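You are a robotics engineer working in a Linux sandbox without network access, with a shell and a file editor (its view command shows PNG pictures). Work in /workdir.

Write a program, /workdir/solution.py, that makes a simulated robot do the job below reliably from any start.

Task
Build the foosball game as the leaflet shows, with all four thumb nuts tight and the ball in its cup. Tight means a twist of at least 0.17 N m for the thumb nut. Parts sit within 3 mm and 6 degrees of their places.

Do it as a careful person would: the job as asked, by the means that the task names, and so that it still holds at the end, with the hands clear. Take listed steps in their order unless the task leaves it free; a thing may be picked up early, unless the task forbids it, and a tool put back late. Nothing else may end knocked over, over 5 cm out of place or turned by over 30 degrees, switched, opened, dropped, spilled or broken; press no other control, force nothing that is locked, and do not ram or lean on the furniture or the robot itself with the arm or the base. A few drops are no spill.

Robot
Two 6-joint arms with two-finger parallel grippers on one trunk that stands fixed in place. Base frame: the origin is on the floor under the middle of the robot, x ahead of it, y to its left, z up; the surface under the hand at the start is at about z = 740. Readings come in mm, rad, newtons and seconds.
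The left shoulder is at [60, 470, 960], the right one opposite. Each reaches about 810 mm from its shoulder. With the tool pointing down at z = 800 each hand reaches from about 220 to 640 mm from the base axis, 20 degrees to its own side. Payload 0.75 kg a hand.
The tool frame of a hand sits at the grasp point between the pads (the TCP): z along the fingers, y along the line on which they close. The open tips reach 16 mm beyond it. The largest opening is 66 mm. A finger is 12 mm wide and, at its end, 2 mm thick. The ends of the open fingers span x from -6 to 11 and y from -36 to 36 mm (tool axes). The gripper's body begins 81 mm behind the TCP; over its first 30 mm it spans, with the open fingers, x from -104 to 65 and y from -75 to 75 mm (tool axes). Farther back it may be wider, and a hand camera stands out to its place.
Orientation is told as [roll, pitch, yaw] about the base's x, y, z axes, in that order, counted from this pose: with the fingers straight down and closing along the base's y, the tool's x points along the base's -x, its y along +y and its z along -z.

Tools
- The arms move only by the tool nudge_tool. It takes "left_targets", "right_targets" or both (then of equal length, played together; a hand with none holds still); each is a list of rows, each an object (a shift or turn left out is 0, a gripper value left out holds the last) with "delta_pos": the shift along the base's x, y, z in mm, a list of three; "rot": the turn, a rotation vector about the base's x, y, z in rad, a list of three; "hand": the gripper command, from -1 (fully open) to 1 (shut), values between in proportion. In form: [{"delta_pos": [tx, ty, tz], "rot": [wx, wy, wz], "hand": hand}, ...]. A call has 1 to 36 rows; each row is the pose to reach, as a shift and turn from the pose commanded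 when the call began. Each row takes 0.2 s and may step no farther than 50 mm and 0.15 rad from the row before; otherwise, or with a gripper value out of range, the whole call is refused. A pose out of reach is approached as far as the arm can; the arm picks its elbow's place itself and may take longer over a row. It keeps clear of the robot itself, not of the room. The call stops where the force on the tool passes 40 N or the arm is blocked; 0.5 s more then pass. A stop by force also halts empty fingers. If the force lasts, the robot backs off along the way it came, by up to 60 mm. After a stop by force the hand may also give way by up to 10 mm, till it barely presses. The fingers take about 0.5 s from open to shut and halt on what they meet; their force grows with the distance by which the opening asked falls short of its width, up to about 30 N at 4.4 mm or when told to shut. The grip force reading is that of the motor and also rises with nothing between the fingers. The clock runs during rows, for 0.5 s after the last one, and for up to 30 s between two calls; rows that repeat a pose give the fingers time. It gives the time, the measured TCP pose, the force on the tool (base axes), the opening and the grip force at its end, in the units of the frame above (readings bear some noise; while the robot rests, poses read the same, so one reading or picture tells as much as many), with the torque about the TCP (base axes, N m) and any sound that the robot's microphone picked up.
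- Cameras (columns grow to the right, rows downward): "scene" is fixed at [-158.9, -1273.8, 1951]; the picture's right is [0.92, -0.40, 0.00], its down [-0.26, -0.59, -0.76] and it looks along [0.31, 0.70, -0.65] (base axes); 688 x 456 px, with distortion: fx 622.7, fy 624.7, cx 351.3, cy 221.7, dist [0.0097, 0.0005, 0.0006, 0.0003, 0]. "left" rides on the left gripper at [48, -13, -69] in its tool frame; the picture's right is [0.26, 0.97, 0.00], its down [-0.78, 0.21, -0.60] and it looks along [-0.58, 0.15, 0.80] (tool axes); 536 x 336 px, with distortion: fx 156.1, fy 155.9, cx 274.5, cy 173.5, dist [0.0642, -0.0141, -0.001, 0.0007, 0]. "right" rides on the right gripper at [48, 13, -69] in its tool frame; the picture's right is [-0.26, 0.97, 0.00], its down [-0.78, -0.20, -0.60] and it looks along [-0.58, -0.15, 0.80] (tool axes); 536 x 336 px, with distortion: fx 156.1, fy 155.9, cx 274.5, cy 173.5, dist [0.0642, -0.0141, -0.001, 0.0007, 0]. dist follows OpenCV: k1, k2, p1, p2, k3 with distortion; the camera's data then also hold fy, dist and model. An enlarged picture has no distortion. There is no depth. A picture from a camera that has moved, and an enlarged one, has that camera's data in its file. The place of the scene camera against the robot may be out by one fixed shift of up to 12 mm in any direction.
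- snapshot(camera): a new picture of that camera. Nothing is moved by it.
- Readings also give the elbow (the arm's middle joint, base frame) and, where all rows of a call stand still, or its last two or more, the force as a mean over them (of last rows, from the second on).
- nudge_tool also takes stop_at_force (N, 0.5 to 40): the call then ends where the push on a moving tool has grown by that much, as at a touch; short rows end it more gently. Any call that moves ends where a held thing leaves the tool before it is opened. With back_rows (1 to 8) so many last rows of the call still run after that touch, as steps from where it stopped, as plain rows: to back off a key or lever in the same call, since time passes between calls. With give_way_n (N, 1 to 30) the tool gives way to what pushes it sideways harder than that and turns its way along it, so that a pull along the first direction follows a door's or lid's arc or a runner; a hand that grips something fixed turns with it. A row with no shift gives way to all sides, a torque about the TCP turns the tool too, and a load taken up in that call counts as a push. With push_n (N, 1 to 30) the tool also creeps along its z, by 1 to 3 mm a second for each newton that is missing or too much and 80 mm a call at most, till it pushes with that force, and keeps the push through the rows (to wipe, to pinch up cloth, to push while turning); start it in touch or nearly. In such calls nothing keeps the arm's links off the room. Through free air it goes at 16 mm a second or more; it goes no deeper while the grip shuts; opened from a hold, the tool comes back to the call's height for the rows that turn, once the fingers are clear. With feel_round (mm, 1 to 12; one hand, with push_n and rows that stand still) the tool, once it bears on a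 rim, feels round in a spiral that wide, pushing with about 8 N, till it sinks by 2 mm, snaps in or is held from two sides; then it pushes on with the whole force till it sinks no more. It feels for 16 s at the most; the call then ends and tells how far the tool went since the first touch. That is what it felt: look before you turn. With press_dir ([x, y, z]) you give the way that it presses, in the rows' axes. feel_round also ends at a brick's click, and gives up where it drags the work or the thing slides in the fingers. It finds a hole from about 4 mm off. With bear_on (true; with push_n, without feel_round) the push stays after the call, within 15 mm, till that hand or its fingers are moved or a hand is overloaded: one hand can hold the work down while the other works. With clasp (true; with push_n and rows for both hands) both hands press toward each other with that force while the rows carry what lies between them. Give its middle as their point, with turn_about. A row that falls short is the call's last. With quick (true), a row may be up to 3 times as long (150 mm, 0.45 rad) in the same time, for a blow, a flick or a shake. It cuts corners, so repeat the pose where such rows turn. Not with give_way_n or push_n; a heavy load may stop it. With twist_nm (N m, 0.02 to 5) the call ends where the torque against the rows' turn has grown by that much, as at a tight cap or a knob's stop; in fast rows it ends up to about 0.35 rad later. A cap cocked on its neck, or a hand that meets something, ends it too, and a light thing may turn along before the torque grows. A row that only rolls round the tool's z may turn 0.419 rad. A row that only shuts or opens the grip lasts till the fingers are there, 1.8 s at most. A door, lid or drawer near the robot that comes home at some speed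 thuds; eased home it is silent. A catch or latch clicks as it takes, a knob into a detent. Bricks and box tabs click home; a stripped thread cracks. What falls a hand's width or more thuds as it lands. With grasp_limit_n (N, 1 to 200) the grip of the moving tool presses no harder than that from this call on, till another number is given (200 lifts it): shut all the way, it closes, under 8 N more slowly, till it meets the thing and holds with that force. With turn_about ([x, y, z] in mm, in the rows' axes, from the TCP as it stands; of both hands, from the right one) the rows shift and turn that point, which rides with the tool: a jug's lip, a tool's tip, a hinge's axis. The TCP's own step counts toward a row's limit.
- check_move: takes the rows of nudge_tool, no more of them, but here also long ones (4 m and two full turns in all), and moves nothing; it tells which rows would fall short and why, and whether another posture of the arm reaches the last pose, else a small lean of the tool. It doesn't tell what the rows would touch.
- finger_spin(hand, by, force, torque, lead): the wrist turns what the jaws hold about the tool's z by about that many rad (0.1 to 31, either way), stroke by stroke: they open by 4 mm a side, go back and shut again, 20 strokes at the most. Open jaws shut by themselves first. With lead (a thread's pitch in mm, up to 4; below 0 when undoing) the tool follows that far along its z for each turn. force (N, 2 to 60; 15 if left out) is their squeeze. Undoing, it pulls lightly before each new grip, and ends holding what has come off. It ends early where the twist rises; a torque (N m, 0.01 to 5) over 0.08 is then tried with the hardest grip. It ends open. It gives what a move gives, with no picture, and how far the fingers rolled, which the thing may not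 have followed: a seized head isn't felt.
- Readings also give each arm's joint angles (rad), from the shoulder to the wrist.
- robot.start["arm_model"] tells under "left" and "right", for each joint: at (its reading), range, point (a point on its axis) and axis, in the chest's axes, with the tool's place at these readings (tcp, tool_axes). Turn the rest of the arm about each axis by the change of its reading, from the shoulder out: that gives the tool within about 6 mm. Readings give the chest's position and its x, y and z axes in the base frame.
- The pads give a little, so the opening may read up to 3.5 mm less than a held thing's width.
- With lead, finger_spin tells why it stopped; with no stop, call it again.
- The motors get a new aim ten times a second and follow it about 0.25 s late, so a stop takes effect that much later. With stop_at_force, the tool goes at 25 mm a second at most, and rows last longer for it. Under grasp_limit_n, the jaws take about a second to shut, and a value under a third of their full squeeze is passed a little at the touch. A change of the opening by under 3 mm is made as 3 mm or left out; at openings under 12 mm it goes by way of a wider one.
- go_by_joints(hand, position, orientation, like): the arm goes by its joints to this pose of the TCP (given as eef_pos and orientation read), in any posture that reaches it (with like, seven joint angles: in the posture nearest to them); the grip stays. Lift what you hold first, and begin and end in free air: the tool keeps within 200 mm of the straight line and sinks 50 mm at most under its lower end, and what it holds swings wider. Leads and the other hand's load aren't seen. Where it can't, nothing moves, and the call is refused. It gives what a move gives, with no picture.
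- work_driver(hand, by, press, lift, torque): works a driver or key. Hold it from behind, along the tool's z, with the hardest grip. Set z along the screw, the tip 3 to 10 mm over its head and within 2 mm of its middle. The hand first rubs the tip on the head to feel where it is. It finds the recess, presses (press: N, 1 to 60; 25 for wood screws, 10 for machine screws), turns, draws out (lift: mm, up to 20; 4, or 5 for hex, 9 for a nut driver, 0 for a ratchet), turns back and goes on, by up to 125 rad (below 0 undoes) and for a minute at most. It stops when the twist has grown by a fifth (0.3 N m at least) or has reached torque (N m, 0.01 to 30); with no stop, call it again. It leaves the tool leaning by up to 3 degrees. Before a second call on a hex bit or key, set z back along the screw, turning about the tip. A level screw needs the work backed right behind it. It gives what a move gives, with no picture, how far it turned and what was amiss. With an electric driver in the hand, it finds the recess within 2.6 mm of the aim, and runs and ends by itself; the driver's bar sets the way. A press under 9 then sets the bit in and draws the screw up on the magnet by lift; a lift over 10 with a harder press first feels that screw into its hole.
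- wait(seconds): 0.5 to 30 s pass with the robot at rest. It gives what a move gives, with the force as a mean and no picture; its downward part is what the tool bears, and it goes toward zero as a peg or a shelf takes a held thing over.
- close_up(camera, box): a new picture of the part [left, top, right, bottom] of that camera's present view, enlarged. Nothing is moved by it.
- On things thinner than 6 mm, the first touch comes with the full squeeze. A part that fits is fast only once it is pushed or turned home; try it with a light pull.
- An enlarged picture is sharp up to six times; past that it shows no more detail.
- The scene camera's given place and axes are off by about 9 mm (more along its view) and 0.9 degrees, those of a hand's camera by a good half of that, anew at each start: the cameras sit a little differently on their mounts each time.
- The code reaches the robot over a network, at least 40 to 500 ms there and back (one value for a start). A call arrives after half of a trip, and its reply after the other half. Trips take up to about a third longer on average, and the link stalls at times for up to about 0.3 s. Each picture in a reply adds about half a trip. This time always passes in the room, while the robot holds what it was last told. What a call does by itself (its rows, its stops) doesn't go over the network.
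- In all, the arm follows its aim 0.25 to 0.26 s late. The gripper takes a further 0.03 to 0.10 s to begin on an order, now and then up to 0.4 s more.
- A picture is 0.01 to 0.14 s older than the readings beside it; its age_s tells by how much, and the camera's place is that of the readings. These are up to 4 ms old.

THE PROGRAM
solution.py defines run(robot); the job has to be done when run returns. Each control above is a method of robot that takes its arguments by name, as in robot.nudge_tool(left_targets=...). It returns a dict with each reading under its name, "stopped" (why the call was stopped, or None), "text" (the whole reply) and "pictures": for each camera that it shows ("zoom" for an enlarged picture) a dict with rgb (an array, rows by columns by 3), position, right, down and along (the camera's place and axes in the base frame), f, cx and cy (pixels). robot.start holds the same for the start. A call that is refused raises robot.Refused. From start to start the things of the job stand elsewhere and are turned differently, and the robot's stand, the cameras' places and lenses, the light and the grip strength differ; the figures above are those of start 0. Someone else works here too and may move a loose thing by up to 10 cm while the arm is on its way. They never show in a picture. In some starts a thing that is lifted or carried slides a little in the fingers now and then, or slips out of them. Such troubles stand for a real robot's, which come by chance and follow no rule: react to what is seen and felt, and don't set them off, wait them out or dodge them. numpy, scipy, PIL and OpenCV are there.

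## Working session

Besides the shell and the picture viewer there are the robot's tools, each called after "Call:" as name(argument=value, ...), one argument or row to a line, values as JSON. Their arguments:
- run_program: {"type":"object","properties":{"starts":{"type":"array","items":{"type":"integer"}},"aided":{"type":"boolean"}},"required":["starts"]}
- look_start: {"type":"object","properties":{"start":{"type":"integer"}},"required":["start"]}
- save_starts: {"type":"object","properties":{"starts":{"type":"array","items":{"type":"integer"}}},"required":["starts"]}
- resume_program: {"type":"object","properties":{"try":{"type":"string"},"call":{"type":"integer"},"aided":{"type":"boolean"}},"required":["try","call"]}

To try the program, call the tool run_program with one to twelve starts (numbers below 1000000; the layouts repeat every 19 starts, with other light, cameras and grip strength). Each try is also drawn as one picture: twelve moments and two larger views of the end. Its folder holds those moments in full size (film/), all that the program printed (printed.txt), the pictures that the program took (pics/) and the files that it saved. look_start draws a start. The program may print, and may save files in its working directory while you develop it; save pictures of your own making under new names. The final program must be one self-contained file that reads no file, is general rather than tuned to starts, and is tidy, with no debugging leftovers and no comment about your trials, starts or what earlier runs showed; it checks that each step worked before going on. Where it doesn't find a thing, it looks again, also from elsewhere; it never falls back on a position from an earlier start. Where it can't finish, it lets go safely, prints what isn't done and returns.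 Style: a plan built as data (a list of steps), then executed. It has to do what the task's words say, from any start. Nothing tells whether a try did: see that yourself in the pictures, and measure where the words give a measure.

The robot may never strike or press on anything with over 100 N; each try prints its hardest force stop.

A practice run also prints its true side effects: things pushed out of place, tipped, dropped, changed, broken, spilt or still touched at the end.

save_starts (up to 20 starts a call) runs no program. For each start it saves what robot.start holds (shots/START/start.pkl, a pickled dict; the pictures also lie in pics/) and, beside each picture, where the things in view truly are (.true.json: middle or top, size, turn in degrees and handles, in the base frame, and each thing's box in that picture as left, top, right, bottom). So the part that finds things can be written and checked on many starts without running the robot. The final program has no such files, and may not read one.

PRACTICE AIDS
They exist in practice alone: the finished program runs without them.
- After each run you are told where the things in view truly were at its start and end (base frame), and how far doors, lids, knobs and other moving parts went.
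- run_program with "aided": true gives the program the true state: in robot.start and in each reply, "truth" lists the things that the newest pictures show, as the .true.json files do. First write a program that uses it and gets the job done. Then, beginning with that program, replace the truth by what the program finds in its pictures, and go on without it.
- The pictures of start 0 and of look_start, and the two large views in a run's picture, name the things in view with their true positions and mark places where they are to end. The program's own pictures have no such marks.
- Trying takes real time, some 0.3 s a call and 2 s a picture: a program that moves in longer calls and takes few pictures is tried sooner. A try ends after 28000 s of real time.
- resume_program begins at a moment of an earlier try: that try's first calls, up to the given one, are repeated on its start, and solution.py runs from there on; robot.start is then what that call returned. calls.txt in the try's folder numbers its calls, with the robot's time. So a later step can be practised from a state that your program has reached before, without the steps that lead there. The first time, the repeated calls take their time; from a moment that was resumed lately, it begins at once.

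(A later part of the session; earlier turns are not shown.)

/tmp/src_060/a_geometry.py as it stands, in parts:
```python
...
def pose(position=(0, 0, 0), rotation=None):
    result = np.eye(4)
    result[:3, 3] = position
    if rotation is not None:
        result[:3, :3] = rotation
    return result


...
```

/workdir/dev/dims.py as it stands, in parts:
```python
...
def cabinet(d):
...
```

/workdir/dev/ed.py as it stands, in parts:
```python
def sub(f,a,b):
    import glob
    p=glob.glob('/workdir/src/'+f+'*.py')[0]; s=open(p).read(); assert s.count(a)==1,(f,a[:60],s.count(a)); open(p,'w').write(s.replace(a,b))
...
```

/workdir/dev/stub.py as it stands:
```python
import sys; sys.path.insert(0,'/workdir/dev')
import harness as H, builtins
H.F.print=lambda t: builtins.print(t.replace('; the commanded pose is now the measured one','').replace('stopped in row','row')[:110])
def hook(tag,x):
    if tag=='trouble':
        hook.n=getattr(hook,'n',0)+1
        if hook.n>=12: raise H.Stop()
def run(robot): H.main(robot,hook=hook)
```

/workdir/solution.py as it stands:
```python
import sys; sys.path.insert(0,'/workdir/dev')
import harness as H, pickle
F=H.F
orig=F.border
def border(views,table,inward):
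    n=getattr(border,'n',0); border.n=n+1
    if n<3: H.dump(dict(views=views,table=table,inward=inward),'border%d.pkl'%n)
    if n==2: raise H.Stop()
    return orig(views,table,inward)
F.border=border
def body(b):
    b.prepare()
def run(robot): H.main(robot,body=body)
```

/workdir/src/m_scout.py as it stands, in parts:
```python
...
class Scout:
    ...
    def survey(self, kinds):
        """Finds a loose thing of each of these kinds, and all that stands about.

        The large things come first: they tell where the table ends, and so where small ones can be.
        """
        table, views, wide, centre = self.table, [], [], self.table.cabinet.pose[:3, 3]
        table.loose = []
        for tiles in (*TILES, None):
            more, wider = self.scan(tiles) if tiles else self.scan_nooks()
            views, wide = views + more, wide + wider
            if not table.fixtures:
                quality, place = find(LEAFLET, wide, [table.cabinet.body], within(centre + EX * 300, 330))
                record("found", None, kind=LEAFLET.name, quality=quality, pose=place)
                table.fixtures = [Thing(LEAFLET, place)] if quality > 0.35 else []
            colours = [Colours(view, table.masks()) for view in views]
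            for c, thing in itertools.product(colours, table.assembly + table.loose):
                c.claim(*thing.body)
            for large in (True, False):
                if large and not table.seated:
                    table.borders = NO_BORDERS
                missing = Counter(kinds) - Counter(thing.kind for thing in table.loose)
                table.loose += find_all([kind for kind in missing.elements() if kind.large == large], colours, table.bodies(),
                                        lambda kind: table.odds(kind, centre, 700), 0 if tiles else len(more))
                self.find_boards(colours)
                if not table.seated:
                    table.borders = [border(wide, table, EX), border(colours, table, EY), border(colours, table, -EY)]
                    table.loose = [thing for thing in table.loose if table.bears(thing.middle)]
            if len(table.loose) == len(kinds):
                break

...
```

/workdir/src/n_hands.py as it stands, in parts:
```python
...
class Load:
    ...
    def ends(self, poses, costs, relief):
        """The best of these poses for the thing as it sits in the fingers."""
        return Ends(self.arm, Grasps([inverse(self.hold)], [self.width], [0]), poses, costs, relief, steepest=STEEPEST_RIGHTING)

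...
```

```bash
cd /workdir; python3 - <<'E'
exec(open('dev/ed.py').read())
sub('m_','''        The large things come first: they tell where the table ends, and so where small ones can be.
        """
        table, views, wide, centre = self.table, [], [], self.table.cabinet.pose[:3, 3]
        table.loose = []
''','''        The large things come first: before any of them has been moved, they tell where the table ends.
        """
        table, views, wide, centre = self.table, [], [], self.table.cabinet.pose[:3, 3]
        table.loose, untouched = [], table.borders is NO_BORDERS
''')
sub('m_','if large and not table.seated:','if large and untouched:')
sub('m_','''                if not table.seated:
                    table.borders = [border''','''                if untouched:
                    table.borders = [border''')
E
cat src/o_builder.py; sed -n 95,140p src/l_station.py
```

```text
# ---------------------------------------------------------------- working through the plan

ATTEMPTS = 12


class Builder(Hands):
    """Carries out the steps of the plan, and starts a step afresh where something goes wrong."""

    def __init__(self, robot):
        super().__init__(robot)
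        self.done, self.failed_grasps = [], []
        self.tries, self.relay_costs = dict.fromkeys(PLAN, 0), dict.fromkeys(PLAN, RELAY_COST)

    @property
    def waiting(self):
        return [step for step in PLAN if step not in self.done]

    def margin(self, step):
        """The reach to spare that a step is planned with; it grows with each setback."""
        return float(np.clip(5 + 5 * self.tries[step], 10, 25))

    def needs(self):
        """What each waiting step still asks of the cabinet's station."""
        return {step: [Need.to_seat(step, self.arms, self.table, self.relay_costs[step], self.margin(step))
                       for _ in range(step not in self.table.seated)]
                + [Need.to_tighten(step, self.arms) for _ in range(step.screwed)] for step in self.waiting}

    def candidates(self, step):
        """The loose things that suit a step; one that lies in the cabinet has to go first."""
        return ([thing for thing in self.table.inside() if thing.kind is step.kind]
                or [thing for thing in self.table.loose if thing.kind is step.kind])

    def make_room(self, step):
        """Once the score bars are on, no pin is left to draw the cabinet by: all that follows has to be in reach."""
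        table, needs = self.table, self.needs()
        firm = needs.pop(step) + [Need.to_take(thing, self.arms, table) for thing in table.inside() if thing.kind is step.kind]
        later, things = sum(needs.values(), []), self.candidates(step) * (step not in table.seated)
        if things and all(hemmed_in(thing, self.arms, table) for thing in things):
            self.inspect(things[0])
            firm.append(Berth(things[0]))
        if step.kind in BARS.values() and len(needs) == 1:
            firm, later = firm + later, [Need.to_take(table.seated[rod], self.arms, table) for rod in SLIDING]
        self.station(firm, later)

    def next_step(self):
        """The step of the present stage that is easiest as the cabinet stands."""
        here, needs = station_of(self.table.cabinet.pose), self.needs()
        return min((step for step in needs if step.stage == self.waiting[0].stage),
                   key=lambda step: sum(need.cost(*here)[0] for need in needs[step]))

    def plan(self, step, thing, relays=True):
        return plan_leg(self.arms, self.table, thing, step, self.margin(step), self.failed_grasps, relays)

    def choose(self, step):
        """The leg for the handiest loose thing that suits a step, once the hand hovers before it."""
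        things = self.candidates(step)
        if len(things) > 1:
            things.sort(key=lambda thing: getattr(self.plan(step, thing, False), "cost", np.inf))
        for thing in things:
            self.inspect(thing)
            for again in (True, True, False):
                leg = self.plan(step, thing)
                if not leg or leg.cost > 3 * self.relay_costs[step] + 8 + 10 * (thing.pose[2, 2] < 0.8):
                    break
                record("leg", None, arm=leg.arm.side, cost=leg.cost, last=leg.last, start=leg.tool, end=leg.end @ leg.grasp)
                if self.hover(leg) or not again:
                    return leg
        self.relay_costs[step] += 8
        raise Trouble(f"no hand can bring a {step.kind.name} to its seat")

    def review(self):
        """Looks where the rods have crept to, and whether all that nothing holds down is still in its seat."""
        table, views = self.table, self.locate_cabinet()
        for step in [step for step in self.done if not step.screwed]:
            thing, sliding = table.seated[step], step in SLIDING
            doubt = spread(0.2, (5.5, 0.4, 0.4), thing.pose) + thing.kind.sway(thing.pose) if sliding else spread(1, 1.5)
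            found = fit(views, thing.kind.shape, thing.pose, doubt, table.bodies(thing))
            shows = found.share > 0.42 and (sliding or norm((found.pose - thing.pose)[:2, 3]) < 4.5)
            record("reviewed", None, kind=thing.kind, share=found.share, count=found.count, shows=shows)
            if shows and sliding:
                thing.pose = found.pose
            over = Relief([table.seated[other].body for other in table.seated if other.stage > step.stage])
            if shows or found.count < 15 or over.gap(apply(thing.pose, thing.kind.skin)) < 0 or self.tries[step] > ATTEMPTS:
                continue
            self.done.remove(step)
            table.loose.append(table.seated.pop(step))
            if not self.is_seated(step, thing):
                raise Trouble(f"the {thing.kind.name} has left its seat")
            self.done.append(step)

    def fetch(self, step):
        """Brings a thing to the step's seat, by way of other places where no single grasp will do."""
        table = self.table
        self.tries[step] += 1
        missing = [s.kind for s in self.waiting if s not in table.seated]
        wanted = min(missing.count(step.kind), 1 + (self.tries[step] in (2, 3)))
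        if sum(thing.kind is step.kind for thing in table.loose) < wanted or self.tries[step] % 4 == 0:
            self.survey(missing)
        for thing in self.candidates(step):
            if norm((thing.pose - table.cabinet.pose @ step.seat)[:2, 3]) < 12 and self.is_seated(step, thing):
                return
        self.make_room(step)
        self.review()
        for _ in range(4):
            leg = self.choose(step)
            self.failed_grasps.append(leg.tool)
            self.take(leg)
            if leg.last:
                self.insert(step, leg.end)
                if not self.is_seated(step, leg.thing, leg.arm):
                    raise Trouble(f"the {step.kind.name} is not in its seat")
                return
            self.set_down(leg.end, leg.grasp, leg.openings[1])
        raise Trouble(f"the {step.kind.name} does not get nearer to its seat")

    def carry_out(self, step):
        """Does a step, unless one of an earlier stage has come undone and has to go first."""
        if step.stage > self.waiting[0].stage:
            return
        if step not in self.table.seated:
            self.fetch(step)
        if step.screwed:
            self.make_room(step)
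            self.tighten(step)
        self.done.append(step)
        self.failed_grasps.clear()

    def free_hands(self):
        """Puts down what a hand still holds, opens the hands and lifts them clear."""
        load = self.load
        if load and load.held:
            arm, kind = load.arm, load.thing.kind
            self.lift()
            relief, middle = self.table.relief(load.thing), load.thing.middle[:2]

            def preference(places):
                crowded = sum((relief.under(places, near) > TABLE + 30) | (relief.under(places, -near) < TABLE) for near in (40, 70))
                return (stretch(arm, places) + 0.4 * np.linalg.norm(places - middle, axis=1)
                        + 2 * np.abs(relief.under(places) - TABLE) + 50 * crowded)

            rest = kind.settled(arm.tool @ load.hold)[0]
            poses = np.vstack([pose(EZ * rise) @ leanings(kind, rest, False)[0] for rise in (0, 6)])
            places = spots(kind, rest, relief, self.table.cabinet.pose, preference, 400)
            choices = [load.ends(spot @ poses, 0.5 * poses[:, 2, 3] + 0.04 * (spot[2, 3] - TABLE) + 4 * narrow, relief)
                       for spot, narrow in places]
            best = min(choices, key=lambda ends: ends.cost[0], default=None)
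            if best and best.possible[0]:
                self.set_down(best.pose[0], inverse(load.hold), best.opening[0])
        elif load:
            load.thing.pose = load.arm.tool @ load.hold
        for arm in self.arms:
            if arm not in self.parked:
                self.let_go(arm, min(arm.opening + 12, OPEN))

    def attempt(self, title, action, *arguments):
        """Tells whether the action worked within a few attempts; a fit that has no solution is a setback like any other."""
        for count in range(ATTEMPTS):
            self.leniency = min(0.04 * count, 0.12)
            try:
                if count:
                    self.free_hands()
                    self.locate_cabinet()
                action(*arguments)
                return True
            except (Trouble, ValueError) as trouble:
                print(f"{title}: {trouble}")
                record("trouble", None, text=str(trouble))
        return False

    def prepare(self):
        self.calibrate()
        self.survey([step.kind for step in PLAN])

    def withdraw(self):
        self.free_hands()
        for arm in self.arms:
            self.park(arm)

    def finish(self):
        for step in SLIDING:
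            if not self.attempt(step.title, self.centre, step):
                print(f"not done: centring the {step.title}")
        self.attempt("checking the game", self.review)

    def build(self):
        going = self.attempt("looking round", self.prepare)
        while going and self.waiting:
            record("checkpoint", None, builder=self)
            step = self.next_step()
            going = self.attempt(step.title, self.carry_out, step)
            if not self.waiting:
                record("checkpoint", None, builder=self)
                self.finish()
        self.attempt("clearing the hands", self.withdraw)


def run(robot):
    builder = Builder(robot)
    builder.build()
    for step in builder.waiting:
        print(f"not done: {step.title}")
        gaps = np.hypot(np.maximum(np.abs(local.real) - 150, 0), np.maximum(np.abs(local.imag) - 85, 0))
        return np.interp(gaps.min(1), (0, 110), (12, 0))


def hemmed_in(thing, arms, table):
    """Whether the cabinet keeps the hands from a thing that lies beside it."""
    costs = [min(Ends(arm, grasps_of(thing.kind), *takings(thing), relief).cost.min() for arm in arms)
             for relief in (table.relief(thing), table.relief(thing, *table.assembly))]
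    return thing not in table.inside() and costs[0] > costs[1] + 4


class Hazards:
    """What it costs that the cabinet, with its rods, comes near other things or near the table's edge."""

    SIDE = np.r_[np.linspace(-147, 147, 25) + 85j, 147 + 1j * np.linspace(-85, 85, 14), 174 + 1j * np.linspace(-33, 33, 6),
                 160 + 33j, 160 - 33j]
    FOOT = np.array([147 + 85j, 122 + 85j, 147 + 60j, 122 + 60j])
    OUTLINES = ((5, np.r_[FOOT, -FOOT, FOOT.conj(), -FOOT.conj()]), (13, np.r_[SIDE, -SIDE]), (50, np.array([-10, 10]) - 112j),
                (63, flat(grid((-105, 35), (-160, -140, -120))) * np.array([[1], [-1]])))

    def __init__(self, table):
        heights = table.relief(*table.assembly, *table.loose).layer(0)
        parts = Relief([thing.body for thing in table.loose if thing not in table.inside()]).layer(16)
        heights[parts > Relief([]).layer(16)] = np.inf
        self.borders, self.maps = table.borders, []
        for level, _ in self.OUTLINES:
            clear = (heights < TABLE + level).astype(np.uint8)
            outside, inside = (CELL * cv2.distanceTransform(mask, cv2.DIST_L2, 5) for mask in (clear, 1 - clear))
            self.maps.append(5 * np.exp(-outside / 4) + inside)

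    def cost(self, centres, yaws):
        turns, worst = np.exp(1j * yaws)[:, None], []
        for (_, outline), prices in zip(self.OUTLINES, self.maps):
            cells = (centres[:, None] + turns * outline.ravel() - flat(MAP_ORIGIN)) / CELL + (0.5 + 0.5j)
            worst.append(prices[cells.real.astype(int).clip(0, MAP_SIZE[0] - 1), cells.imag.astype(int).clip(0, MAP_SIZE[1] - 1)].max(1))
        feet = centres[:, None] + turns * flat(block((-134.5, -72.5), (134.5, 72.5)))
        return np.max(worst, axis=0) + np.interp(inset(self.borders, feet.real, feet.imag).min(1), (-100, 0, 8, 20), (200, 5, 0.6, 0))


def plan_tow(table, arms, firm, later, made, held, former):
    """The best series of pulls, each as (pin, heading, number of steps); it is empty if the cabinet best stays.

    The firm needs have to be met; for the later ones it could be moved again. The more pulls have been `made`,
    the more another has to gain. `held` is a pin in the hand. The rest of the `former` series stays in the race.
    """
    def burden(centres, yaws):
```

```bash
cd /workdir; rm -f runs/06[12]_*/border*.pkl.tmp; for r in runs/061_start85; do rm -f $r/border[3-9].pkl $r/border1[0-9].pkl; done; python3 dev/build.py /tmp/sol_063.py; cp -r src /tmp/src_063; cp dev/stub.py solution.py
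```

```text
3099 lines, longest 146
```

Call:
run_program(
  starts=[123,88,89,90,91,92,93,94,142,105,106,118],
)

```text
start 123: the program ran to its end; ended at 2648 s after 1785 calls; force stops 0; side effects: none; picture: runs/063_start123/film.png
truly, at the start (base frame, mm): foosball cabinet middle [601.0, -65.0, 791.0], turned 174.0 degrees; red keeper rod middle [532.0, 398.0, 787.0], turned -87.0 degrees; blue forward rod middle [581.0, 347.0, 787.0], turned 93.0 degrees; red forward rod middle [537.0, 293.0, 787.0], turned -87.0 degrees; blue keeper rod middle [586.0, 242.0, 787.0], turned 93.0 degrees; side rail middle [490.0, -242.0, 761.0], turned -4.0 degrees; goal middle [528.0, -340.0, 773.0], turned -90.0 degrees; red score bar middle [592.0, -373.0, 760.0], turned 0.0 degrees; side rail middle [550.0, -287.0, 762.0], turned 0.0 degrees; goal middle [525.0, -396.0, 773.0], turned -176.0 degrees; blue score bar middle [667.0, -390.0, 760.0], turned -89.0 degrees; yellow ball middle [687.0, -451.0, 749.0], turned 151.0 degrees; thumb nut middle [425.0, -367.0, 756.0], turned -168.0 degrees; thumb nut middle [453.0, -458.0, 751.0], turned -175.0 degrees; thumb nut middle [504.0, -454.0, 748.0], turned -113.0 degrees; thumb nut middle [467.0, -398.0, 756.0], turned -90.0 degrees
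truly, at the end (base frame, mm): foosball cabinet middle [424.0, 44.0, 791.0], turned -85.0 degrees; red keeper rod middle [406.0, 146.0, 803.0], turned -85.0 degrees; blue forward rod middle [457.0, 80.0, 803.0], turned 95.0 degrees; red forward rod middle [419.0, 6.0, 803.0], turned -85.0 degrees; blue keeper rod middle [468.0, -60.0, 803.0], turned 95.0 degrees; side rail middle [515.0, 52.0, 828.0], turned -85.0 degrees; goal middle [450.0, -107.0, 789.0], turned 95.0 degrees; red score bar middle [426.0, 185.0, 834.0], turned 95.0 degrees; side rail middle [359.0, 39.0, 828.0], turned 95.0 degrees; goal middle [424.0, 196.0, 789.0], turned 95.0 degrees; blue score bar middle [449.0, -95.0, 834.0], turned 95.0 degrees; yellow ball middle [341.0, 37.0, 807.0], turned -70.0 degrees; thumb nut middle [352.0, 108.0, 842.0], turned -162.0 degrees; thumb nut middle [510.0, 122.0, 842.0], turned -136.0 degrees; thumb nut middle [522.0, -18.0, 842.0], turned 57.0 degrees; thumb nut middle [364.0, -31.0, 842.0], turned -87.0 degrees
rail on the cup's side: the rail is not in its seat
rail on the plain side: the rail is not as it was
rail on the plain side: the rail is not as it was
rail on the plain side: the rail is not in its seat
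rail on the plain side: the rail is not in its seat
nut at the red end, plain side: the thumb nut can't be seated as it is held
left: []
done 15
calls 1785 t 2648 cpu 979

start 88: the program ran to its end; ended at 2899 s after 1665 calls; force stops 3, the hardest at 40 N; side effects: none; picture: runs/063_start88/film.png
truly, at the start (base frame, mm): foosball cabinet middle [572.0, 112.0, 791.0], turned -10.0 degrees; red keeper rod middle [528.0, 564.0, 787.0], turned -90.0 degrees; blue forward rod middle [575.0, 511.0, 787.0], turned 90.0 degrees; red forward rod middle [529.0, 459.0, 787.0], turned -90.0 degrees; blue keeper rod middle [575.0, 406.0, 787.0], turned 90.0 degrees; side rail middle [558.0, -83.0, 762.0], turned 1.0 degrees; goal middle [537.0, -180.0, 773.0], turned -89.0 degrees; red score bar middle [601.0, -213.0, 760.0], turned 1.0 degrees; side rail middle [558.0, -127.0, 762.0], turned 1.0 degrees; goal middle [538.0, -246.0, 773.0], turned -89.0 degrees; blue score bar middle [647.0, -212.0, 760.0], turned 1.0 degrees; yellow ball middle [694.0, -208.0, 758.0], turned -89.0 degrees; thumb nut middle [612.0, -304.0, 748.0], turned -1.0 degrees; thumb nut middle [413.0, -304.0, 748.0], turned -124.0 degrees; thumb nut middle [415.0, -213.0, 756.0], turned -150.0 degrees; thumb nut middle [525.0, -299.0, 748.0], turned 95.0 degrees
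truly, at the end (base frame, mm): foosball cabinet middle [441.0, 189.0, 791.0], turned 92.0 degrees; red keeper rod middle [454.0, 83.0, 803.0], turned 92.0 degrees; blue forward rod middle [407.0, 155.0, 803.0], turned -88.0 degrees; red forward rod middle [449.0, 222.0, 803.0], turned 92.0 degrees; blue keeper rod middle [402.0, 291.0, 803.0], turned -88.0 degrees; side rail middle [506.0, 190.0, 828.0], turned -89.0 degrees; goal middle [432.0, 37.0, 789.0], turned -89.0 degrees; red score bar middle [431.0, 48.0, 834.0], turned -88.0 degrees; side rail middle [349.0, 187.0, 828.0], turned 92.0 degrees; goal middle [422.0, 341.0, 789.0], turned 92.0 degrees; blue score bar middle [423.0, 331.0, 834.0], turned -88.0 degrees; yellow ball middle [527.0, 193.0, 807.0], turned 77.0 degrees; thumb nut middle [508.0, 121.0, 842.0], turned -46.0 degrees; thumb nut middle [504.0, 261.0, 842.0], turned 56.0 degrees; thumb nut middle [351.0, 117.0, 842.0], turned 2.0 degrees; thumb nut middle [347.0, 257.0, 842.0], turned 13.0 degrees
rail on the cup's side: no hand can bring a rail to its seat
blue score bar: the right arm was stopped: out of reach
blue score bar: the right arm was stopped: row 1 (right hand): the force on the tool passed its limit at 40 N 
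blue score bar: the right arm was stopped: row 1 (right hand): the force on the tool passed its limit at 40 N 
blue score bar: the right arm was stopped: row 1 (right hand): the force on the tool passed its limit at 40 N 
left: []
done 15
calls 1665 t 2899 cpu 309

start 89: the program ran to its end; ended at 2397 s after 1568 calls; force stops 0; side effects: none; picture: runs/063_start89/film.png
truly, at the start (base frame, mm): foosball cabinet middle [466.0, -43.0, 791.0], turned -172.0 degrees; red keeper rod middle [403.0, 372.0, 787.0], turned -77.0 degrees; blue forward rod middle [460.0, 331.0, 787.0], turned 103.0 degrees; red forward rod middle [427.0, 269.0, 787.0], turned -77.0 degrees; blue keeper rod middle [484.0, 228.0, 787.0], turned 103.0 degrees; side rail middle [481.0, -279.0, 762.0], turned -3.0 degrees; goal middle [454.0, -375.0, 773.0], turned -93.0 degrees; red score bar middle [516.0, -411.0, 760.0], turned -3.0 degrees; side rail middle [479.0, -323.0, 762.0], turned -3.0 degrees; goal middle [460.0, -434.0, 773.0], turned 2.0 degrees; blue score bar middle [562.0, -414.0, 760.0], turned -3.0 degrees; yellow ball middle [408.0, -499.0, 749.0], turned 95.0 degrees; thumb nut middle [348.0, -372.0, 756.0], turned -93.0 degrees; thumb nut middle [342.0, -469.0, 756.0], turned -58.0 degrees; thumb nut middle [393.0, -374.0, 756.0], turned -93.0 degrees; thumb nut middle [406.0, -441.0, 756.0], turned 77.0 degrees
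truly, at the end (base frame, mm): foosball cabinet middle [391.0, -111.0, 791.0], turned -178.0 degrees; red keeper rod middle [493.0, -97.0, 803.0], turned -178.0 degrees; blue forward rod middle [425.0, -146.0, 803.0], turned 2.0 degrees; red forward rod middle [357.0, -104.0, 803.0], turned -178.0 degrees; blue keeper rod middle [288.0, -152.0, 803.0], turned 2.0 degrees; side rail middle [394.0, -203.0, 828.0], turned -178.0 degrees; goal middle [543.0, -118.0, 789.0], turned 2.0 degrees; red score bar middle [532.0, -118.0, 834.0], turned -178.0 degrees; side rail middle [388.0, -46.0, 828.0], turned -178.0 degrees; goal middle [240.0, -131.0, 789.0], turned -177.0 degrees; blue score bar middle [250.0, -131.0, 834.0], turned 2.0 degrees; yellow ball middle [387.0, -27.0, 807.0], turned -45.0 degrees; thumb nut middle [464.0, -201.0, 842.0], turned -175.0 degrees; thumb nut middle [458.0, -43.0, 842.0], turned 135.0 degrees; thumb nut middle [318.0, -49.0, 842.0], turned 86.0 degrees; thumb nut middle [325.0, -207.0, 842.0], turned 133.0 degrees
goal at the red end: the goal can't be seated as it is held
left: []
done 15
calls 1568 t 2396 cpu 283

start 90: the program did not end by itself; ended at 1771 s after 1070 calls; force stops 0; side effects: none; picture: runs/063_start90/film.png
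truly, at the start (base frame, mm): foosball cabinet middle [507.0, -42.0, 791.0], turned 2.0 degrees; red keeper rod middle [467.0, 424.0, 787.0], turned -109.0 degrees; blue forward rod middle [493.0, 359.0, 787.0], turned 71.0 degrees; red forward rod middle [433.0, 325.0, 787.0], turned -109.0 degrees; blue keeper rod middle [459.0, 260.0, 787.0], turned 71.0 degrees; side rail middle [450.0, -193.0, 762.0], turned 0.0 degrees; goal middle [428.0, -290.0, 773.0], turned -90.0 degrees; red score bar middle [492.0, -323.0, 760.0], turned 0.0 degrees; side rail middle [450.0, -237.0, 762.0], turned 0.0 degrees; goal middle [428.0, -356.0, 773.0], turned -90.0 degrees; blue score bar middle [538.0, -323.0, 760.0], turned 0.0 degrees; yellow ball middle [569.0, -404.0, 749.0], turned 161.0 degrees; thumb nut middle [314.0, -310.0, 756.0], turned -152.0 degrees; thumb nut middle [314.0, -414.0, 751.0], turned -5.0 degrees; thumb nut middle [367.0, -292.0, 756.0], turned -90.0 degrees; thumb nut middle [367.0, -348.0, 756.0], turned -90.0 degrees
truly, at the end (base frame, mm): foosball cabinet middle [334.0, 30.0, 791.0], turned -88.0 degrees; red keeper rod middle [321.0, 136.0, 803.0], turned -88.0 degrees; blue forward rod middle [368.0, 68.0, 803.0], turned 93.0 degrees; red forward rod middle [327.0, -4.0, 803.0], turned -87.0 degrees; blue keeper rod middle [377.0, -72.0, 803.0], turned 92.0 degrees; side rail middle [426.0, 35.0, 828.0], turned 93.0 degrees; goal middle [354.0, -121.0, 789.0], turned -88.0 degrees; red score bar middle [491.0, -323.0, 760.0], turned 0.0 degrees; side rail middle [269.0, 28.0, 828.0], turned -87.0 degrees; goal middle [341.0, 182.0, 789.0], turned 92.0 degrees; blue score bar middle [537.0, -323.0, 760.0], turned 0.0 degrees; yellow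 ball middle [569.0, -404.0, 749.0], turned 161.0 degrees; thumb nut middle [266.0, 97.0, 842.0], turned -154.0 degrees; thumb nut middle [314.0, -414.0, 751.0], turned -5.0 degrees; thumb nut middle [430.0, -36.0, 842.0], turned -151.0 degrees; thumb nut middle [272.0, -43.0, 842.0], turned 42.0 degrees
blue keeper rod: the left arm was stopped: row 5 (left hand): the held thing left the tool

start 91: the program ran to its end; ended at 3741 s after 2244 calls; force stops 1, the hardest at 41 N; side effects: mg score blue is still touched; picture: runs/063_start91/film.png
truly, at the start (base frame, mm): foosball cabinet middle [480.0, 50.0, 791.0], turned 0.0 degrees; red keeper rod middle [450.0, 500.0, 787.0], turned -98.0 degrees; blue forward rod middle [489.0, 441.0, 787.0], turned 82.0 degrees; red forward rod middle [436.0, 396.0, 787.0], turned -98.0 degrees; blue keeper rod middle [474.0, 337.0, 787.0], turned 82.0 degrees; side rail middle [450.0, -143.0, 762.0], turned 0.0 degrees; goal middle [428.0, -240.0, 773.0], turned -90.0 degrees; red score bar middle [483.0, -336.0, 760.0], turned -177.0 degrees; side rail middle [450.0, -187.0, 762.0], turned 0.0 degrees; goal middle [428.0, -306.0, 773.0], turned -90.0 degrees; blue score bar middle [580.0, -367.0, 748.0], turned 87.0 degrees; yellow ball middle [585.0, -270.0, 758.0], turned -90.0 degrees; thumb nut middle [368.0, -352.0, 748.0], turned -158.0 degrees; thumb nut middle [548.0, -265.0, 756.0], turned 175.0 degrees; thumb nut middle [494.0, -250.0, 756.0], turned 101.0 degrees; thumb nut middle [309.0, -352.0, 748.0], turned 94.0 degrees
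truly, at the end (base frame, mm): foosball cabinet middle [375.0, 110.0, 791.0], turned 91.0 degrees; red keeper rod middle [393.0, 3.0, 803.0], turned 91.0 degrees; blue forward rod middle [349.0, 72.0, 803.0], turned -89.0 degrees; red forward rod middle [377.0, 143.0, 803.0], turned 91.0 degrees; blue keeper rod middle [346.0, 215.0, 803.0], turned -89.0 degrees; side rail middle [283.0, 108.0, 828.0], turned 92.0 degrees; goal middle [358.0, 261.0, 789.0], turned 91.0 degrees; red score bar middle [364.0, -32.0, 834.0], turned -89.0 degrees; side rail middle [440.0, 112.0, 828.0], turned 91.0 degrees; goal middle [364.0, -43.0, 789.0], turned -89.0 degrees; blue score bar middle [359.0, 248.0, 835.0], turned 91.0 degrees; yellow ball middle [586.0, -270.0, 758.0], turned -90.0 degrees; thumb nut middle [281.0, 178.0, 842.0], turned 74.0 degrees; thumb nut middle [442.0, 41.0, 842.0], turned -16.0 degrees; thumb nut middle [284.0, 38.0, 842.0], turned -48.0 degrees; thumb nut middle [439.0, 181.0, 842.0], turned -142.0 degrees
nut at the red end, plain side: the thumb nut would not go in
nut at the blue end, plain side: the thumb nut would not go in
blue score bar: the left arm was stopped: out of reach
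blue score bar: the blue score bar is not as it was
blue score bar: the blue score bar is not as it was
blue score bar: the left arm was stopped: out of reach
blue score bar: the left arm was stopped: out of reach
blue score bar: the left arm was stopped: out of reach
blue score bar: the left arm was stopped: out of reach
blue score bar: the left arm was stopped: out of reach
blue score bar: the left arm was stopped: out of reach
blue score bar: the left arm was stopped: row 6 (left hand): the force on the tool passed its limit at 41 N (t
stopped
done 13
calls 2244 t 3740 cpu 404

start 92: the program ran to its end; ended at 2439 s after 1482 calls; force stops 0; side effects: none; picture: runs/063_start92/film.png
truly, at the start (base frame, mm): foosball cabinet middle [565.0, 140.0, 791.0], turned -90.0 degrees; red keeper rod middle [559.0, 558.0, 787.0], turned -96.0 degrees; blue forward rod middle [599.0, 500.0, 787.0], turned 84.0 degrees; red forward rod middle [547.0, 453.0, 787.0], turned -96.0 degrees; blue keeper rod middle [587.0, 395.0, 787.0], turned 84.0 degrees; side rail middle [577.0, -92.0, 762.0], turned -5.0 degrees; goal middle [546.0, -187.0, 773.0], turned -95.0 degrees; red score bar middle [607.0, -225.0, 760.0], turned -5.0 degrees; side rail middle [573.0, -136.0, 762.0], turned -5.0 degrees; goal middle [522.0, -296.0, 771.0], turned -176.0 degrees; blue score bar middle [686.0, -275.0, 760.0], turned -47.0 degrees; yellow ball middle [535.0, -226.0, 757.0], turned 95.0 degrees; thumb nut middle [466.0, -173.0, 756.0], turned -46.0 degrees; thumb nut middle [435.0, -235.0, 756.0], turned -95.0 degrees; thumb nut middle [408.0, -292.0, 748.0], turned 54.0 degrees; thumb nut middle [480.0, -239.0, 756.0], turned -95.0 degrees
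truly, at the end (base frame, mm): foosball cabinet middle [416.0, 171.0, 791.0], turned -89.0 degrees; red keeper rod middle [406.0, 277.0, 803.0], turned -89.0 degrees; blue forward rod middle [453.0, 205.0, 803.0], turned 91.0 degrees; red forward rod middle [407.0, 137.0, 803.0], turned -89.0 degrees; blue keeper rod middle [454.0, 68.0, 803.0], turned 91.0 degrees; side rail middle [508.0, 172.0, 828.0], turned 91.0 degrees; goal middle [426.0, 323.0, 789.0], turned 91.0 degrees; red score bar middle [427.0, 312.0, 834.0], turned -89.0 degrees; side rail middle [350.0, 171.0, 828.0], turned 91.0 degrees; goal middle [433.0, 20.0, 789.0], turned -89.0 degrees; blue score bar middle [432.0, 31.0, 834.0], turned -89.0 degrees; yellow ball middle [331.0, 170.0, 807.0], turned 122.0 degrees; thumb nut middle [507.0, 243.0, 842.0], turned 56.0 degrees; thumb nut middle [352.0, 100.0, 842.0], turned 72.0 degrees; thumb nut middle [349.0, 240.0, 842.0], turned 13.0 degrees; thumb nut middle [510.0, 103.0, 842.0], turned -174.0 degrees
nut at the red end, cup's side: the thumb nut is not as it was
left: []
done 15
calls 1482 t 2438 cpu 279

start 93: the program ran to its end; ended at 3280 s after 2083 calls; force stops 0; side effects: none; picture: runs/063_start93/film.png
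truly, at the start (base frame, mm): foosball cabinet middle [530.0, 100.0, 791.0], turned 3.0 degrees; red keeper rod middle [512.0, 481.0, 787.0], turned -79.0 degrees; blue forward rod middle [568.0, 438.0, 787.0], turned 101.0 degrees; red forward rod middle [533.0, 378.0, 787.0], turned -79.0 degrees; blue keeper rod middle [588.0, 335.0, 787.0], turned 101.0 degrees; side rail middle [502.0, -135.0, 760.0], turned 4.0 degrees; goal middle [516.0, -240.0, 773.0], turned -93.0 degrees; red score bar middle [577.0, -277.0, 760.0], turned -3.0 degrees; side rail middle [541.0, -189.0, 762.0], turned -3.0 degrees; goal middle [511.0, -306.0, 773.0], turned -93.0 degrees; blue score bar middle [623.0, -280.0, 760.0], turned -3.0 degrees; yellow ball middle [670.0, -280.0, 758.0], turned -93.0 degrees; thumb nut middle [410.0, -236.0, 756.0], turned -93.0 degrees; thumb nut middle [406.0, -292.0, 756.0], turned -93.0 degrees; thumb nut middle [422.0, -344.0, 750.0], turned -105.0 degrees; thumb nut middle [451.0, -294.0, 756.0], turned -93.0 degrees
truly, at the end (base frame, mm): foosball cabinet middle [499.0, 11.0, 791.0], turned 10.0 degrees; red keeper rod middle [395.0, -11.0, 803.0], turned 10.0 degrees; blue forward rod middle [461.0, 40.0, 803.0], turned -170.0 degrees; red forward rod middle [536.0, 10.0, 803.0], turned 10.0 degrees; blue keeper rod middle [598.0, 66.0, 803.0], turned -170.0 degrees; side rail middle [482.0, 101.0, 828.0], turned 10.0 degrees; goal middle [646.0, 52.0, 789.0], turned 10.0 degrees; red score bar middle [358.0, -1.0, 834.0], turned 10.0 degrees; side rail middle [512.0, -54.0, 828.0], turned 10.0 degrees; goal middle [348.0, -3.0, 789.0], turned -170.0 degrees; blue score bar middle [623.0, -280.0, 760.0], turned -3.0 degrees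; yellow ball middle [669.0, -280.0, 758.0], turned -104.0 degrees; thumb nut middle [442.0, -66.0, 842.0], turned -103.0 degrees; thumb nut middle [580.0, -41.0, 842.0], turned 39.0 degrees; thumb nut middle [552.0, 114.0, 842.0], turned -37.0 degrees; thumb nut middle [414.0, 89.0, 842.0], turned 86.0 degrees
goal at the blue end: the goal is not in its seat
red keeper rod: the left arm was stopped: row 4 (left hand): the held thing left the tool
blue keeper rod: the left arm was stopped: row 5 (left hand): the held thing left the tool
blue score bar: no hand can bring a blue score bar to its seat
blue score bar: no hand can bring a blue score bar to its seat
blue score bar: no hand can bring a blue score bar to its seat
blue score bar: no hand can bring a blue score bar to its seat
blue score bar: no hand can bring a blue score bar to its seat
blue score bar: no hand can bring a blue score bar to its seat
blue score bar: no hand can bring a blue score bar to its seat
blue score bar: no hand can bring a blue score bar to its seat
blue score bar: no hand can bring a blue score bar to its seat
stopped
done 13
calls 2083 t 3279 cpu 390

start 94: the program ran to its end; ended at 2427 s after 1452 calls; force stops 0; side effects: none; picture: runs/063_start94/film.png
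truly, at the start (base frame, mm): foosball cabinet middle [515.0, -34.0, 791.0], turned -21.0 degrees; red keeper rod middle [451.0, 368.0, 787.0], turned -78.0 degrees; blue forward rod middle [507.0, 326.0, 787.0], turned 102.0 degrees; red forward rod middle [473.0, 265.0, 787.0], turned -78.0 degrees; blue keeper rod middle [529.0, 223.0, 787.0], turned 102.0 degrees; side rail middle [494.0, -237.0, 762.0], turned 4.0 degrees; goal middle [478.0, -335.0, 773.0], turned -86.0 degrees; red score bar middle [544.0, -364.0, 760.0], turned 4.0 degrees; side rail middle [497.0, -281.0, 762.0], turned 4.0 degrees; goal middle [482.0, -401.0, 773.0], turned -86.0 degrees; blue score bar middle [590.0, -361.0, 760.0], turned 4.0 degrees; yellow ball middle [645.0, -386.0, 757.0], turned 160.0 degrees; thumb nut middle [370.0, -463.0, 751.0], turned 10.0 degrees; thumb nut middle [376.0, -400.0, 756.0], turned -86.0 degrees; thumb nut middle [360.0, -364.0, 756.0], turned 2.0 degrees; thumb nut middle [421.0, -397.0, 756.0], turned -86.0 degrees
truly, at the end (base frame, mm): foosball cabinet middle [394.0, -43.0, 791.0], turned -79.0 degrees; red keeper rod middle [366.0, 57.0, 803.0], turned -78.0 degrees; blue forward rod middle [422.0, -3.0, 803.0], turned 102.0 degrees; red forward rod middle [392.0, -78.0, 803.0], turned -79.0 degrees; blue keeper rod middle [449.0, -141.0, 803.0], turned 102.0 degrees; side rail middle [330.0, -55.0, 828.0], turned 101.0 degrees; goal middle [377.0, 108.0, 789.0], turned 101.0 degrees; red score bar middle [379.0, 98.0, 834.0], turned -79.0 degrees; side rail middle [484.0, -24.0, 828.0], turned 101.0 degrees; goal middle [436.0, -190.0, 789.0], turned -79.0 degrees; blue score bar middle [434.0, -178.0, 834.0], turned -79.0 degrees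; yellow ball middle [311.0, -61.0, 807.0], turned 106.0 degrees; thumb nut middle [471.0, 44.0, 842.0], turned 35.0 degrees; thumb nut middle [498.0, -94.0, 842.0], turned -109.0 degrees; thumb nut middle [343.0, -125.0, 842.0], turned 160.0 degrees; thumb nut middle [316.0, 13.0, 842.0], turned -155.0 degrees
left: []
done 15
calls 1452 t 2426 cpu 626

start 142: the program ran to its end; ended at 2744 s after 1808 calls; force stops 0; side effects: none; picture: runs/063_start142/film.png
truly, at the start (base frame, mm): foosball cabinet middle [601.0, -65.0, 791.0], turned 174.0 degrees; red keeper rod middle [532.0, 398.0, 787.0], turned -87.0 degrees; blue forward rod middle [581.0, 347.0, 787.0], turned 93.0 degrees; red forward rod middle [537.0, 293.0, 787.0], turned -87.0 degrees; blue keeper rod middle [586.0, 242.0, 787.0], turned 93.0 degrees; side rail middle [490.0, -242.0, 761.0], turned -4.0 degrees; goal middle [528.0, -340.0, 773.0], turned -90.0 degrees; red score bar middle [592.0, -373.0, 760.0], turned 0.0 degrees; side rail middle [550.0, -287.0, 762.0], turned 0.0 degrees; goal middle [525.0, -396.0, 773.0], turned -176.0 degrees; blue score bar middle [667.0, -390.0, 760.0], turned -89.0 degrees; yellow ball middle [687.0, -451.0, 749.0], turned 151.0 degrees; thumb nut middle [425.0, -367.0, 756.0], turned -168.0 degrees; thumb nut middle [453.0, -458.0, 751.0], turned -175.0 degrees; thumb nut middle [504.0, -454.0, 748.0], turned -113.0 degrees; thumb nut middle [467.0, -398.0, 756.0], turned -90.0 degrees
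truly, at the end (base frame, mm): foosball cabinet middle [464.0, -49.0, 791.0], turned -71.0 degrees; red keeper rod middle [422.0, 46.0, 803.0], turned -71.0 degrees; blue forward rod middle [488.0, -6.0, 803.0], turned 109.0 degrees; red forward rod middle [467.0, -84.0, 803.0], turned -71.0 degrees; blue keeper rod middle [533.0, -138.0, 803.0], turned 109.0 degrees; side rail middle [551.0, -20.0, 828.0], turned -71.0 degrees; goal middle [428.0, 99.0, 789.0], turned 109.0 degrees; red score bar middle [431.0, 89.0, 834.0], turned -71.0 degrees; side rail middle [403.0, -71.0, 828.0], turned -70.0 degrees; goal middle [527.0, -188.0, 789.0], turned -71.0 degrees; blue score bar middle [523.0, -178.0, 834.0], turned -71.0 degrees; yellow ball middle [384.0, -78.0, 807.0], turned 101.0 degrees; thumb nut middle [575.0, -85.0, 842.0], turned 146.0 degrees; thumb nut middle [529.0, 47.0, 842.0], turned 173.0 degrees; thumb nut middle [380.0, -5.0, 842.0], turned 71.0 degrees; thumb nut middle [425.0, -137.0, 842.0], turned 172.0 degrees
left: []
done 15
calls 1808 t 2743 cpu 655

start 105: the program ran to its end; ended at 2259 s after 1354 calls; force stops 0; side effects: none; picture: runs/063_start105/film.png
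truly, at the start (base frame, mm): foosball cabinet middle [534.0, -66.0, 791.0], turned -88.0 degrees; red keeper rod middle [476.0, 334.0, 787.0], turned -94.0 degrees; blue forward rod middle [518.0, 278.0, 787.0], turned 86.0 degrees; red forward rod middle [468.0, 229.0, 787.0], turned -94.0 degrees; blue keeper rod middle [511.0, 173.0, 787.0], turned 86.0 degrees; side rail middle [500.0, -293.0, 762.0], turned 0.0 degrees; goal middle [469.0, -397.0, 773.0], turned 164.0 degrees; red score bar middle [478.0, -502.0, 752.0], turned 89.0 degrees; side rail middle [500.0, -337.0, 762.0], turned 0.0 degrees; goal middle [478.0, -456.0, 773.0], turned -90.0 degrees; blue score bar middle [562.0, -408.0, 760.0], turned -96.0 degrees; yellow ball middle [554.0, -457.0, 757.0], turned 31.0 degrees; thumb nut middle [373.0, -486.0, 756.0], turned 178.0 degrees; thumb nut middle [384.0, -383.0, 756.0], turned 100.0 degrees; thumb nut middle [630.0, -507.0, 751.0], turned -10.0 degrees; thumb nut middle [417.0, -448.0, 756.0], turned -90.0 degrees
truly, at the end (base frame, mm): foosball cabinet middle [387.0, -103.0, 791.0], turned -79.0 degrees; red keeper rod middle [359.0, -3.0, 803.0], turned -79.0 degrees; blue forward rod middle [416.0, -60.0, 803.0], turned 100.0 degrees; red forward rod middle [384.0, -137.0, 803.0], turned -79.0 degrees; blue keeper rod middle [443.0, -201.0, 803.0], turned 101.0 degrees; side rail middle [477.0, -87.0, 828.0], turned -79.0 degrees; goal middle [372.0, 48.0, 789.0], turned 101.0 degrees; red score bar middle [374.0, 38.0, 834.0], turned -79.0 degrees; side rail middle [322.0, -115.0, 828.0], turned 101.0 degrees; goal middle [427.0, -250.0, 789.0], turned -79.0 degrees; blue score bar middle [426.0, -239.0, 834.0], turned -79.0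 degrees; yellow ball middle [305.0, -120.0, 807.0], turned -82.0 degrees; thumb nut middle [309.0, -47.0, 842.0], turned 31.0 degrees; thumb nut middle [335.0, -184.0, 842.0], turned 112.0 degrees; thumb nut middle [465.0, -18.0, 842.0], turned -163.0 degrees; thumb nut middle [490.0, -155.0, 842.0], turned -36.0 degrees
left: []
done 15
calls 1354 t 2258 cpu 691

start 106: the program ran to its end; ended at 2190 s after 1408 calls; force stops 0; side effects: none; picture: runs/063_start106/film.png
truly, at the start (base frame, mm): foosball cabinet middle [451.0, 25.0, 791.0], turned -177.0 degrees; red keeper rod middle [367.0, 474.0, 787.0], turned -82.0 degrees; blue forward rod middle [419.0, 428.0, 787.0], turned 98.0 degrees; red forward rod middle [380.0, 370.0, 787.0], turned -82.0 degrees; blue keeper rod middle [433.0, 324.0, 787.0], turned 98.0 degrees; side rail middle [367.0, -127.0, 762.0], turned 6.0 degrees; goal middle [379.0, -230.0, 773.0], turned -88.0 degrees; red score bar middle [444.0, -261.0, 760.0], turned 2.0 degrees; side rail middle [399.0, -176.0, 762.0], turned 2.0 degrees; goal middle [381.0, -296.0, 773.0], turned -88.0 degrees; blue score bar middle [494.0, -252.0, 760.0], turned -178.0 degrees; yellow ball middle [316.0, -222.0, 757.0], turned -134.0 degrees; thumb nut middle [273.0, -236.0, 756.0], turned -88.0 degrees; thumb nut middle [275.0, -292.0, 756.0], turned -88.0 degrees; thumb nut middle [322.0, -277.0, 756.0], turned 159.0 degrees; thumb nut middle [369.0, -350.0, 748.0], turned 17.0 degrees
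truly, at the end (base frame, mm): foosball cabinet middle [384.0, 40.0, 791.0], turned 167.0 degrees; red keeper rod middle [491.0, 27.0, 803.0], turned 167.0 degrees; blue forward rod middle [413.0, -3.0, 803.0], turned -13.0 degrees; red forward rod middle [353.0, 55.0, 803.0], turned 168.0 degrees; blue keeper rod middle [275.0, 25.0, 803.0], turned -13.0 degrees; side rail middle [399.0, 103.0, 828.0], turned -13.0 degrees; goal middle [233.0, 59.0, 789.0], turned 168.0 degrees; red score bar middle [519.0, -4.0, 834.0], turned -12.0 degrees; side rail middle [365.0, -50.0, 828.0], turned -12.0 degrees; goal middle [529.0, -7.0, 789.0], turned -13.0 degrees; blue score bar middle [244.0, 58.0, 834.0], turned -12.0 degrees; yellow ball middle [402.0, 123.0, 807.0], turned 13.0 degrees; thumb nut middle [296.0, -35.0, 842.0], turned 24.0 degrees; thumb nut middle [330.0, 119.0, 842.0], turned 45.0 degrees; thumb nut middle [432.0, -66.0, 842.0], turned 33.0 degrees; thumb nut middle [467.0, 88.0, 842.0], turned -61.0 degrees
rail on the cup's side: the rail can't be seated as it is held
left: []
done 15
calls 1408 t 2189 cpu 263

start 118: the program ran to its end; ended at 2280 s after 1574 calls; force stops 0; side effects: none; picture: runs/063_start118/film.png
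truly, at the start (base frame, mm): foosball cabinet middle [482.0, -52.0, 791.0], turned 170.0 degrees; red keeper rod middle [418.0, 365.0, 787.0], turned -89.0 degrees; blue forward rod middle [396.0, 435.0, 771.0], turned -94.0 degrees; red forward rod middle [419.0, 260.0, 787.0], turned -89.0 degrees; blue keeper rod middle [466.0, 207.0, 787.0], turned 91.0 degrees; side rail middle [450.0, -243.0, 762.0], turned 0.0 degrees; goal middle [428.0, -340.0, 773.0], turned -90.0 degrees; red score bar middle [570.0, -451.0, 759.0], turned 1.0 degrees; side rail middle [450.0, -287.0, 762.0], turned 0.0 degrees; goal middle [428.0, -406.0, 773.0], turned -90.0 degrees; blue score bar middle [538.0, -373.0, 760.0], turned 0.0 degrees; yellow ball middle [495.0, -363.0, 757.0], turned -124.0 degrees; thumb nut middle [322.0, -342.0, 756.0], turned -90.0 degrees; thumb nut middle [322.0, -398.0, 756.0], turned -90.0 degrees; thumb nut middle [367.0, -342.0, 756.0], turned -90.0 degrees; thumb nut middle [307.0, -453.0, 748.0], turned -43.0 degrees
truly, at the end (base frame, mm): foosball cabinet middle [425.0, -46.0, 791.0], turned 152.0 degrees; red keeper rod middle [523.0, -87.0, 803.0], turned 152.0 degrees; blue forward rod middle [437.0, -94.0, 803.0], turned -28.0 degrees; red forward rod middle [397.0, -21.0, 803.0], turned 152.0 degrees; blue keeper rod middle [313.0, -29.0, 803.0], turned -28.0 degrees; side rail middle [456.0, 11.0, 828.0], turned -29.0 degrees; goal middle [552.0, -131.0, 789.0], turned -28.0 degrees; red score bar middle [542.0, -125.0, 834.0], turned 152.0 degrees; side rail middle [380.0, -127.0, 828.0], turned -28.0 degrees; goal middle [285.0, 15.0, 789.0], turned 152.0 degrees; blue score bar middle [294.0, 9.0, 834.0], turned -28.0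 degrees; yellow ball middle [467.0, 29.0, 807.0], turned -98.0 degrees; thumb nut middle [319.0, -94.0, 842.0], turned 92.0 degrees; thumb nut middle [518.0, -22.0, 842.0], turned -44.0 degrees; thumb nut middle [442.0, -161.0, 842.0], turned 50.0 degrees; thumb nut middle [394.0, 45.0, 842.0], turned -64.0 degrees
left: []
done 15
calls 1574 t 2280 cpu 306
```

```bash
cd /workdir; cat dev/lg.sh; echo; tail -8 runs/063_start90/log.txt | cut -c1-200; tail -3 runs/063_start90/calls.txt; ls runs/063_start90 | tr '\n' ' '; cat runs/063_start90/printed.txt | tail -5; dmesg 2>/dev/null | tail -5; df -h /workdir | tail -1; free -m
```

```text
#!/bin/bash
# lg.sh RUN [from] [to] : compact log
d=/workdir/runs/$1
awk -v a=${2:-0} -v b=${3:-99999} '{c=substr($1,2)+0; if(c>=a&&c<=b)print}' $d/log.txt | grep -v ' cabinet share=0.[789]' | grep -v "${SKIP:-dipped}" | sed 's/at=//; s/count=[0-9.]* //; s/stopped in row.*grew.*one/TWIST/; s/quality=/q=/; s/share=/s=/; s/kind=//; s/  */ /g; s/-0\. /0 /g' | cut -c1-${W:-170}

c1065 t1759 reviewed kind=red keeper rod share=0.64 count=51.48 shows=True
c1065 t1759 reviewed kind=blue forward rod share=0.78 count=111.24 shows=True
c1065 t1759 reviewed kind=blue keeper rod share=0.78 count=68.68 shows=True
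c1065 t1759 reviewed kind=rail share=0.80 count=110.80 shows=True
c1065 t1759 reviewed kind=rail share=0.82 count=120.00 shows=True
c1070 t1770 #297 kept kind=thumb nut quality=0.61 at=(319.7,-424.7,751.9|54 t88)
c1070 t1770 #298 refound kind=thumb nut quality=0.76 at=(319.8,-423.9,751.3|-87 t86)
c1070 t1770 #299 thumb nut share=0.80 count=173.40 weakest=0.79 at=(321.4,-404.3,752.1|82 t88)
1068 1768.2 s close_up
1069 1770.5 s nudge_tool
1070 1770.7 s close_up
calls.txt ck1062.pkl ck175.pkl ck352.pkl ck392.pkl ck432.pkl ck471.pkl ck535.pkl ck583.pkl ck61.pkl ck632.pkl ck776.pkl ck927.pkl film film.png log.txt pics printed.txt rec solution.py blue keeper rod: the left arm was stopped: row 5 (left hand): the held thing left the tool
/dev/vda        252G   24G   59G  29% /
               total        used        free      shared  buff/cache   available
Mem:            3984         416        3322          13         541        3567
Swap:              0           0           0
```

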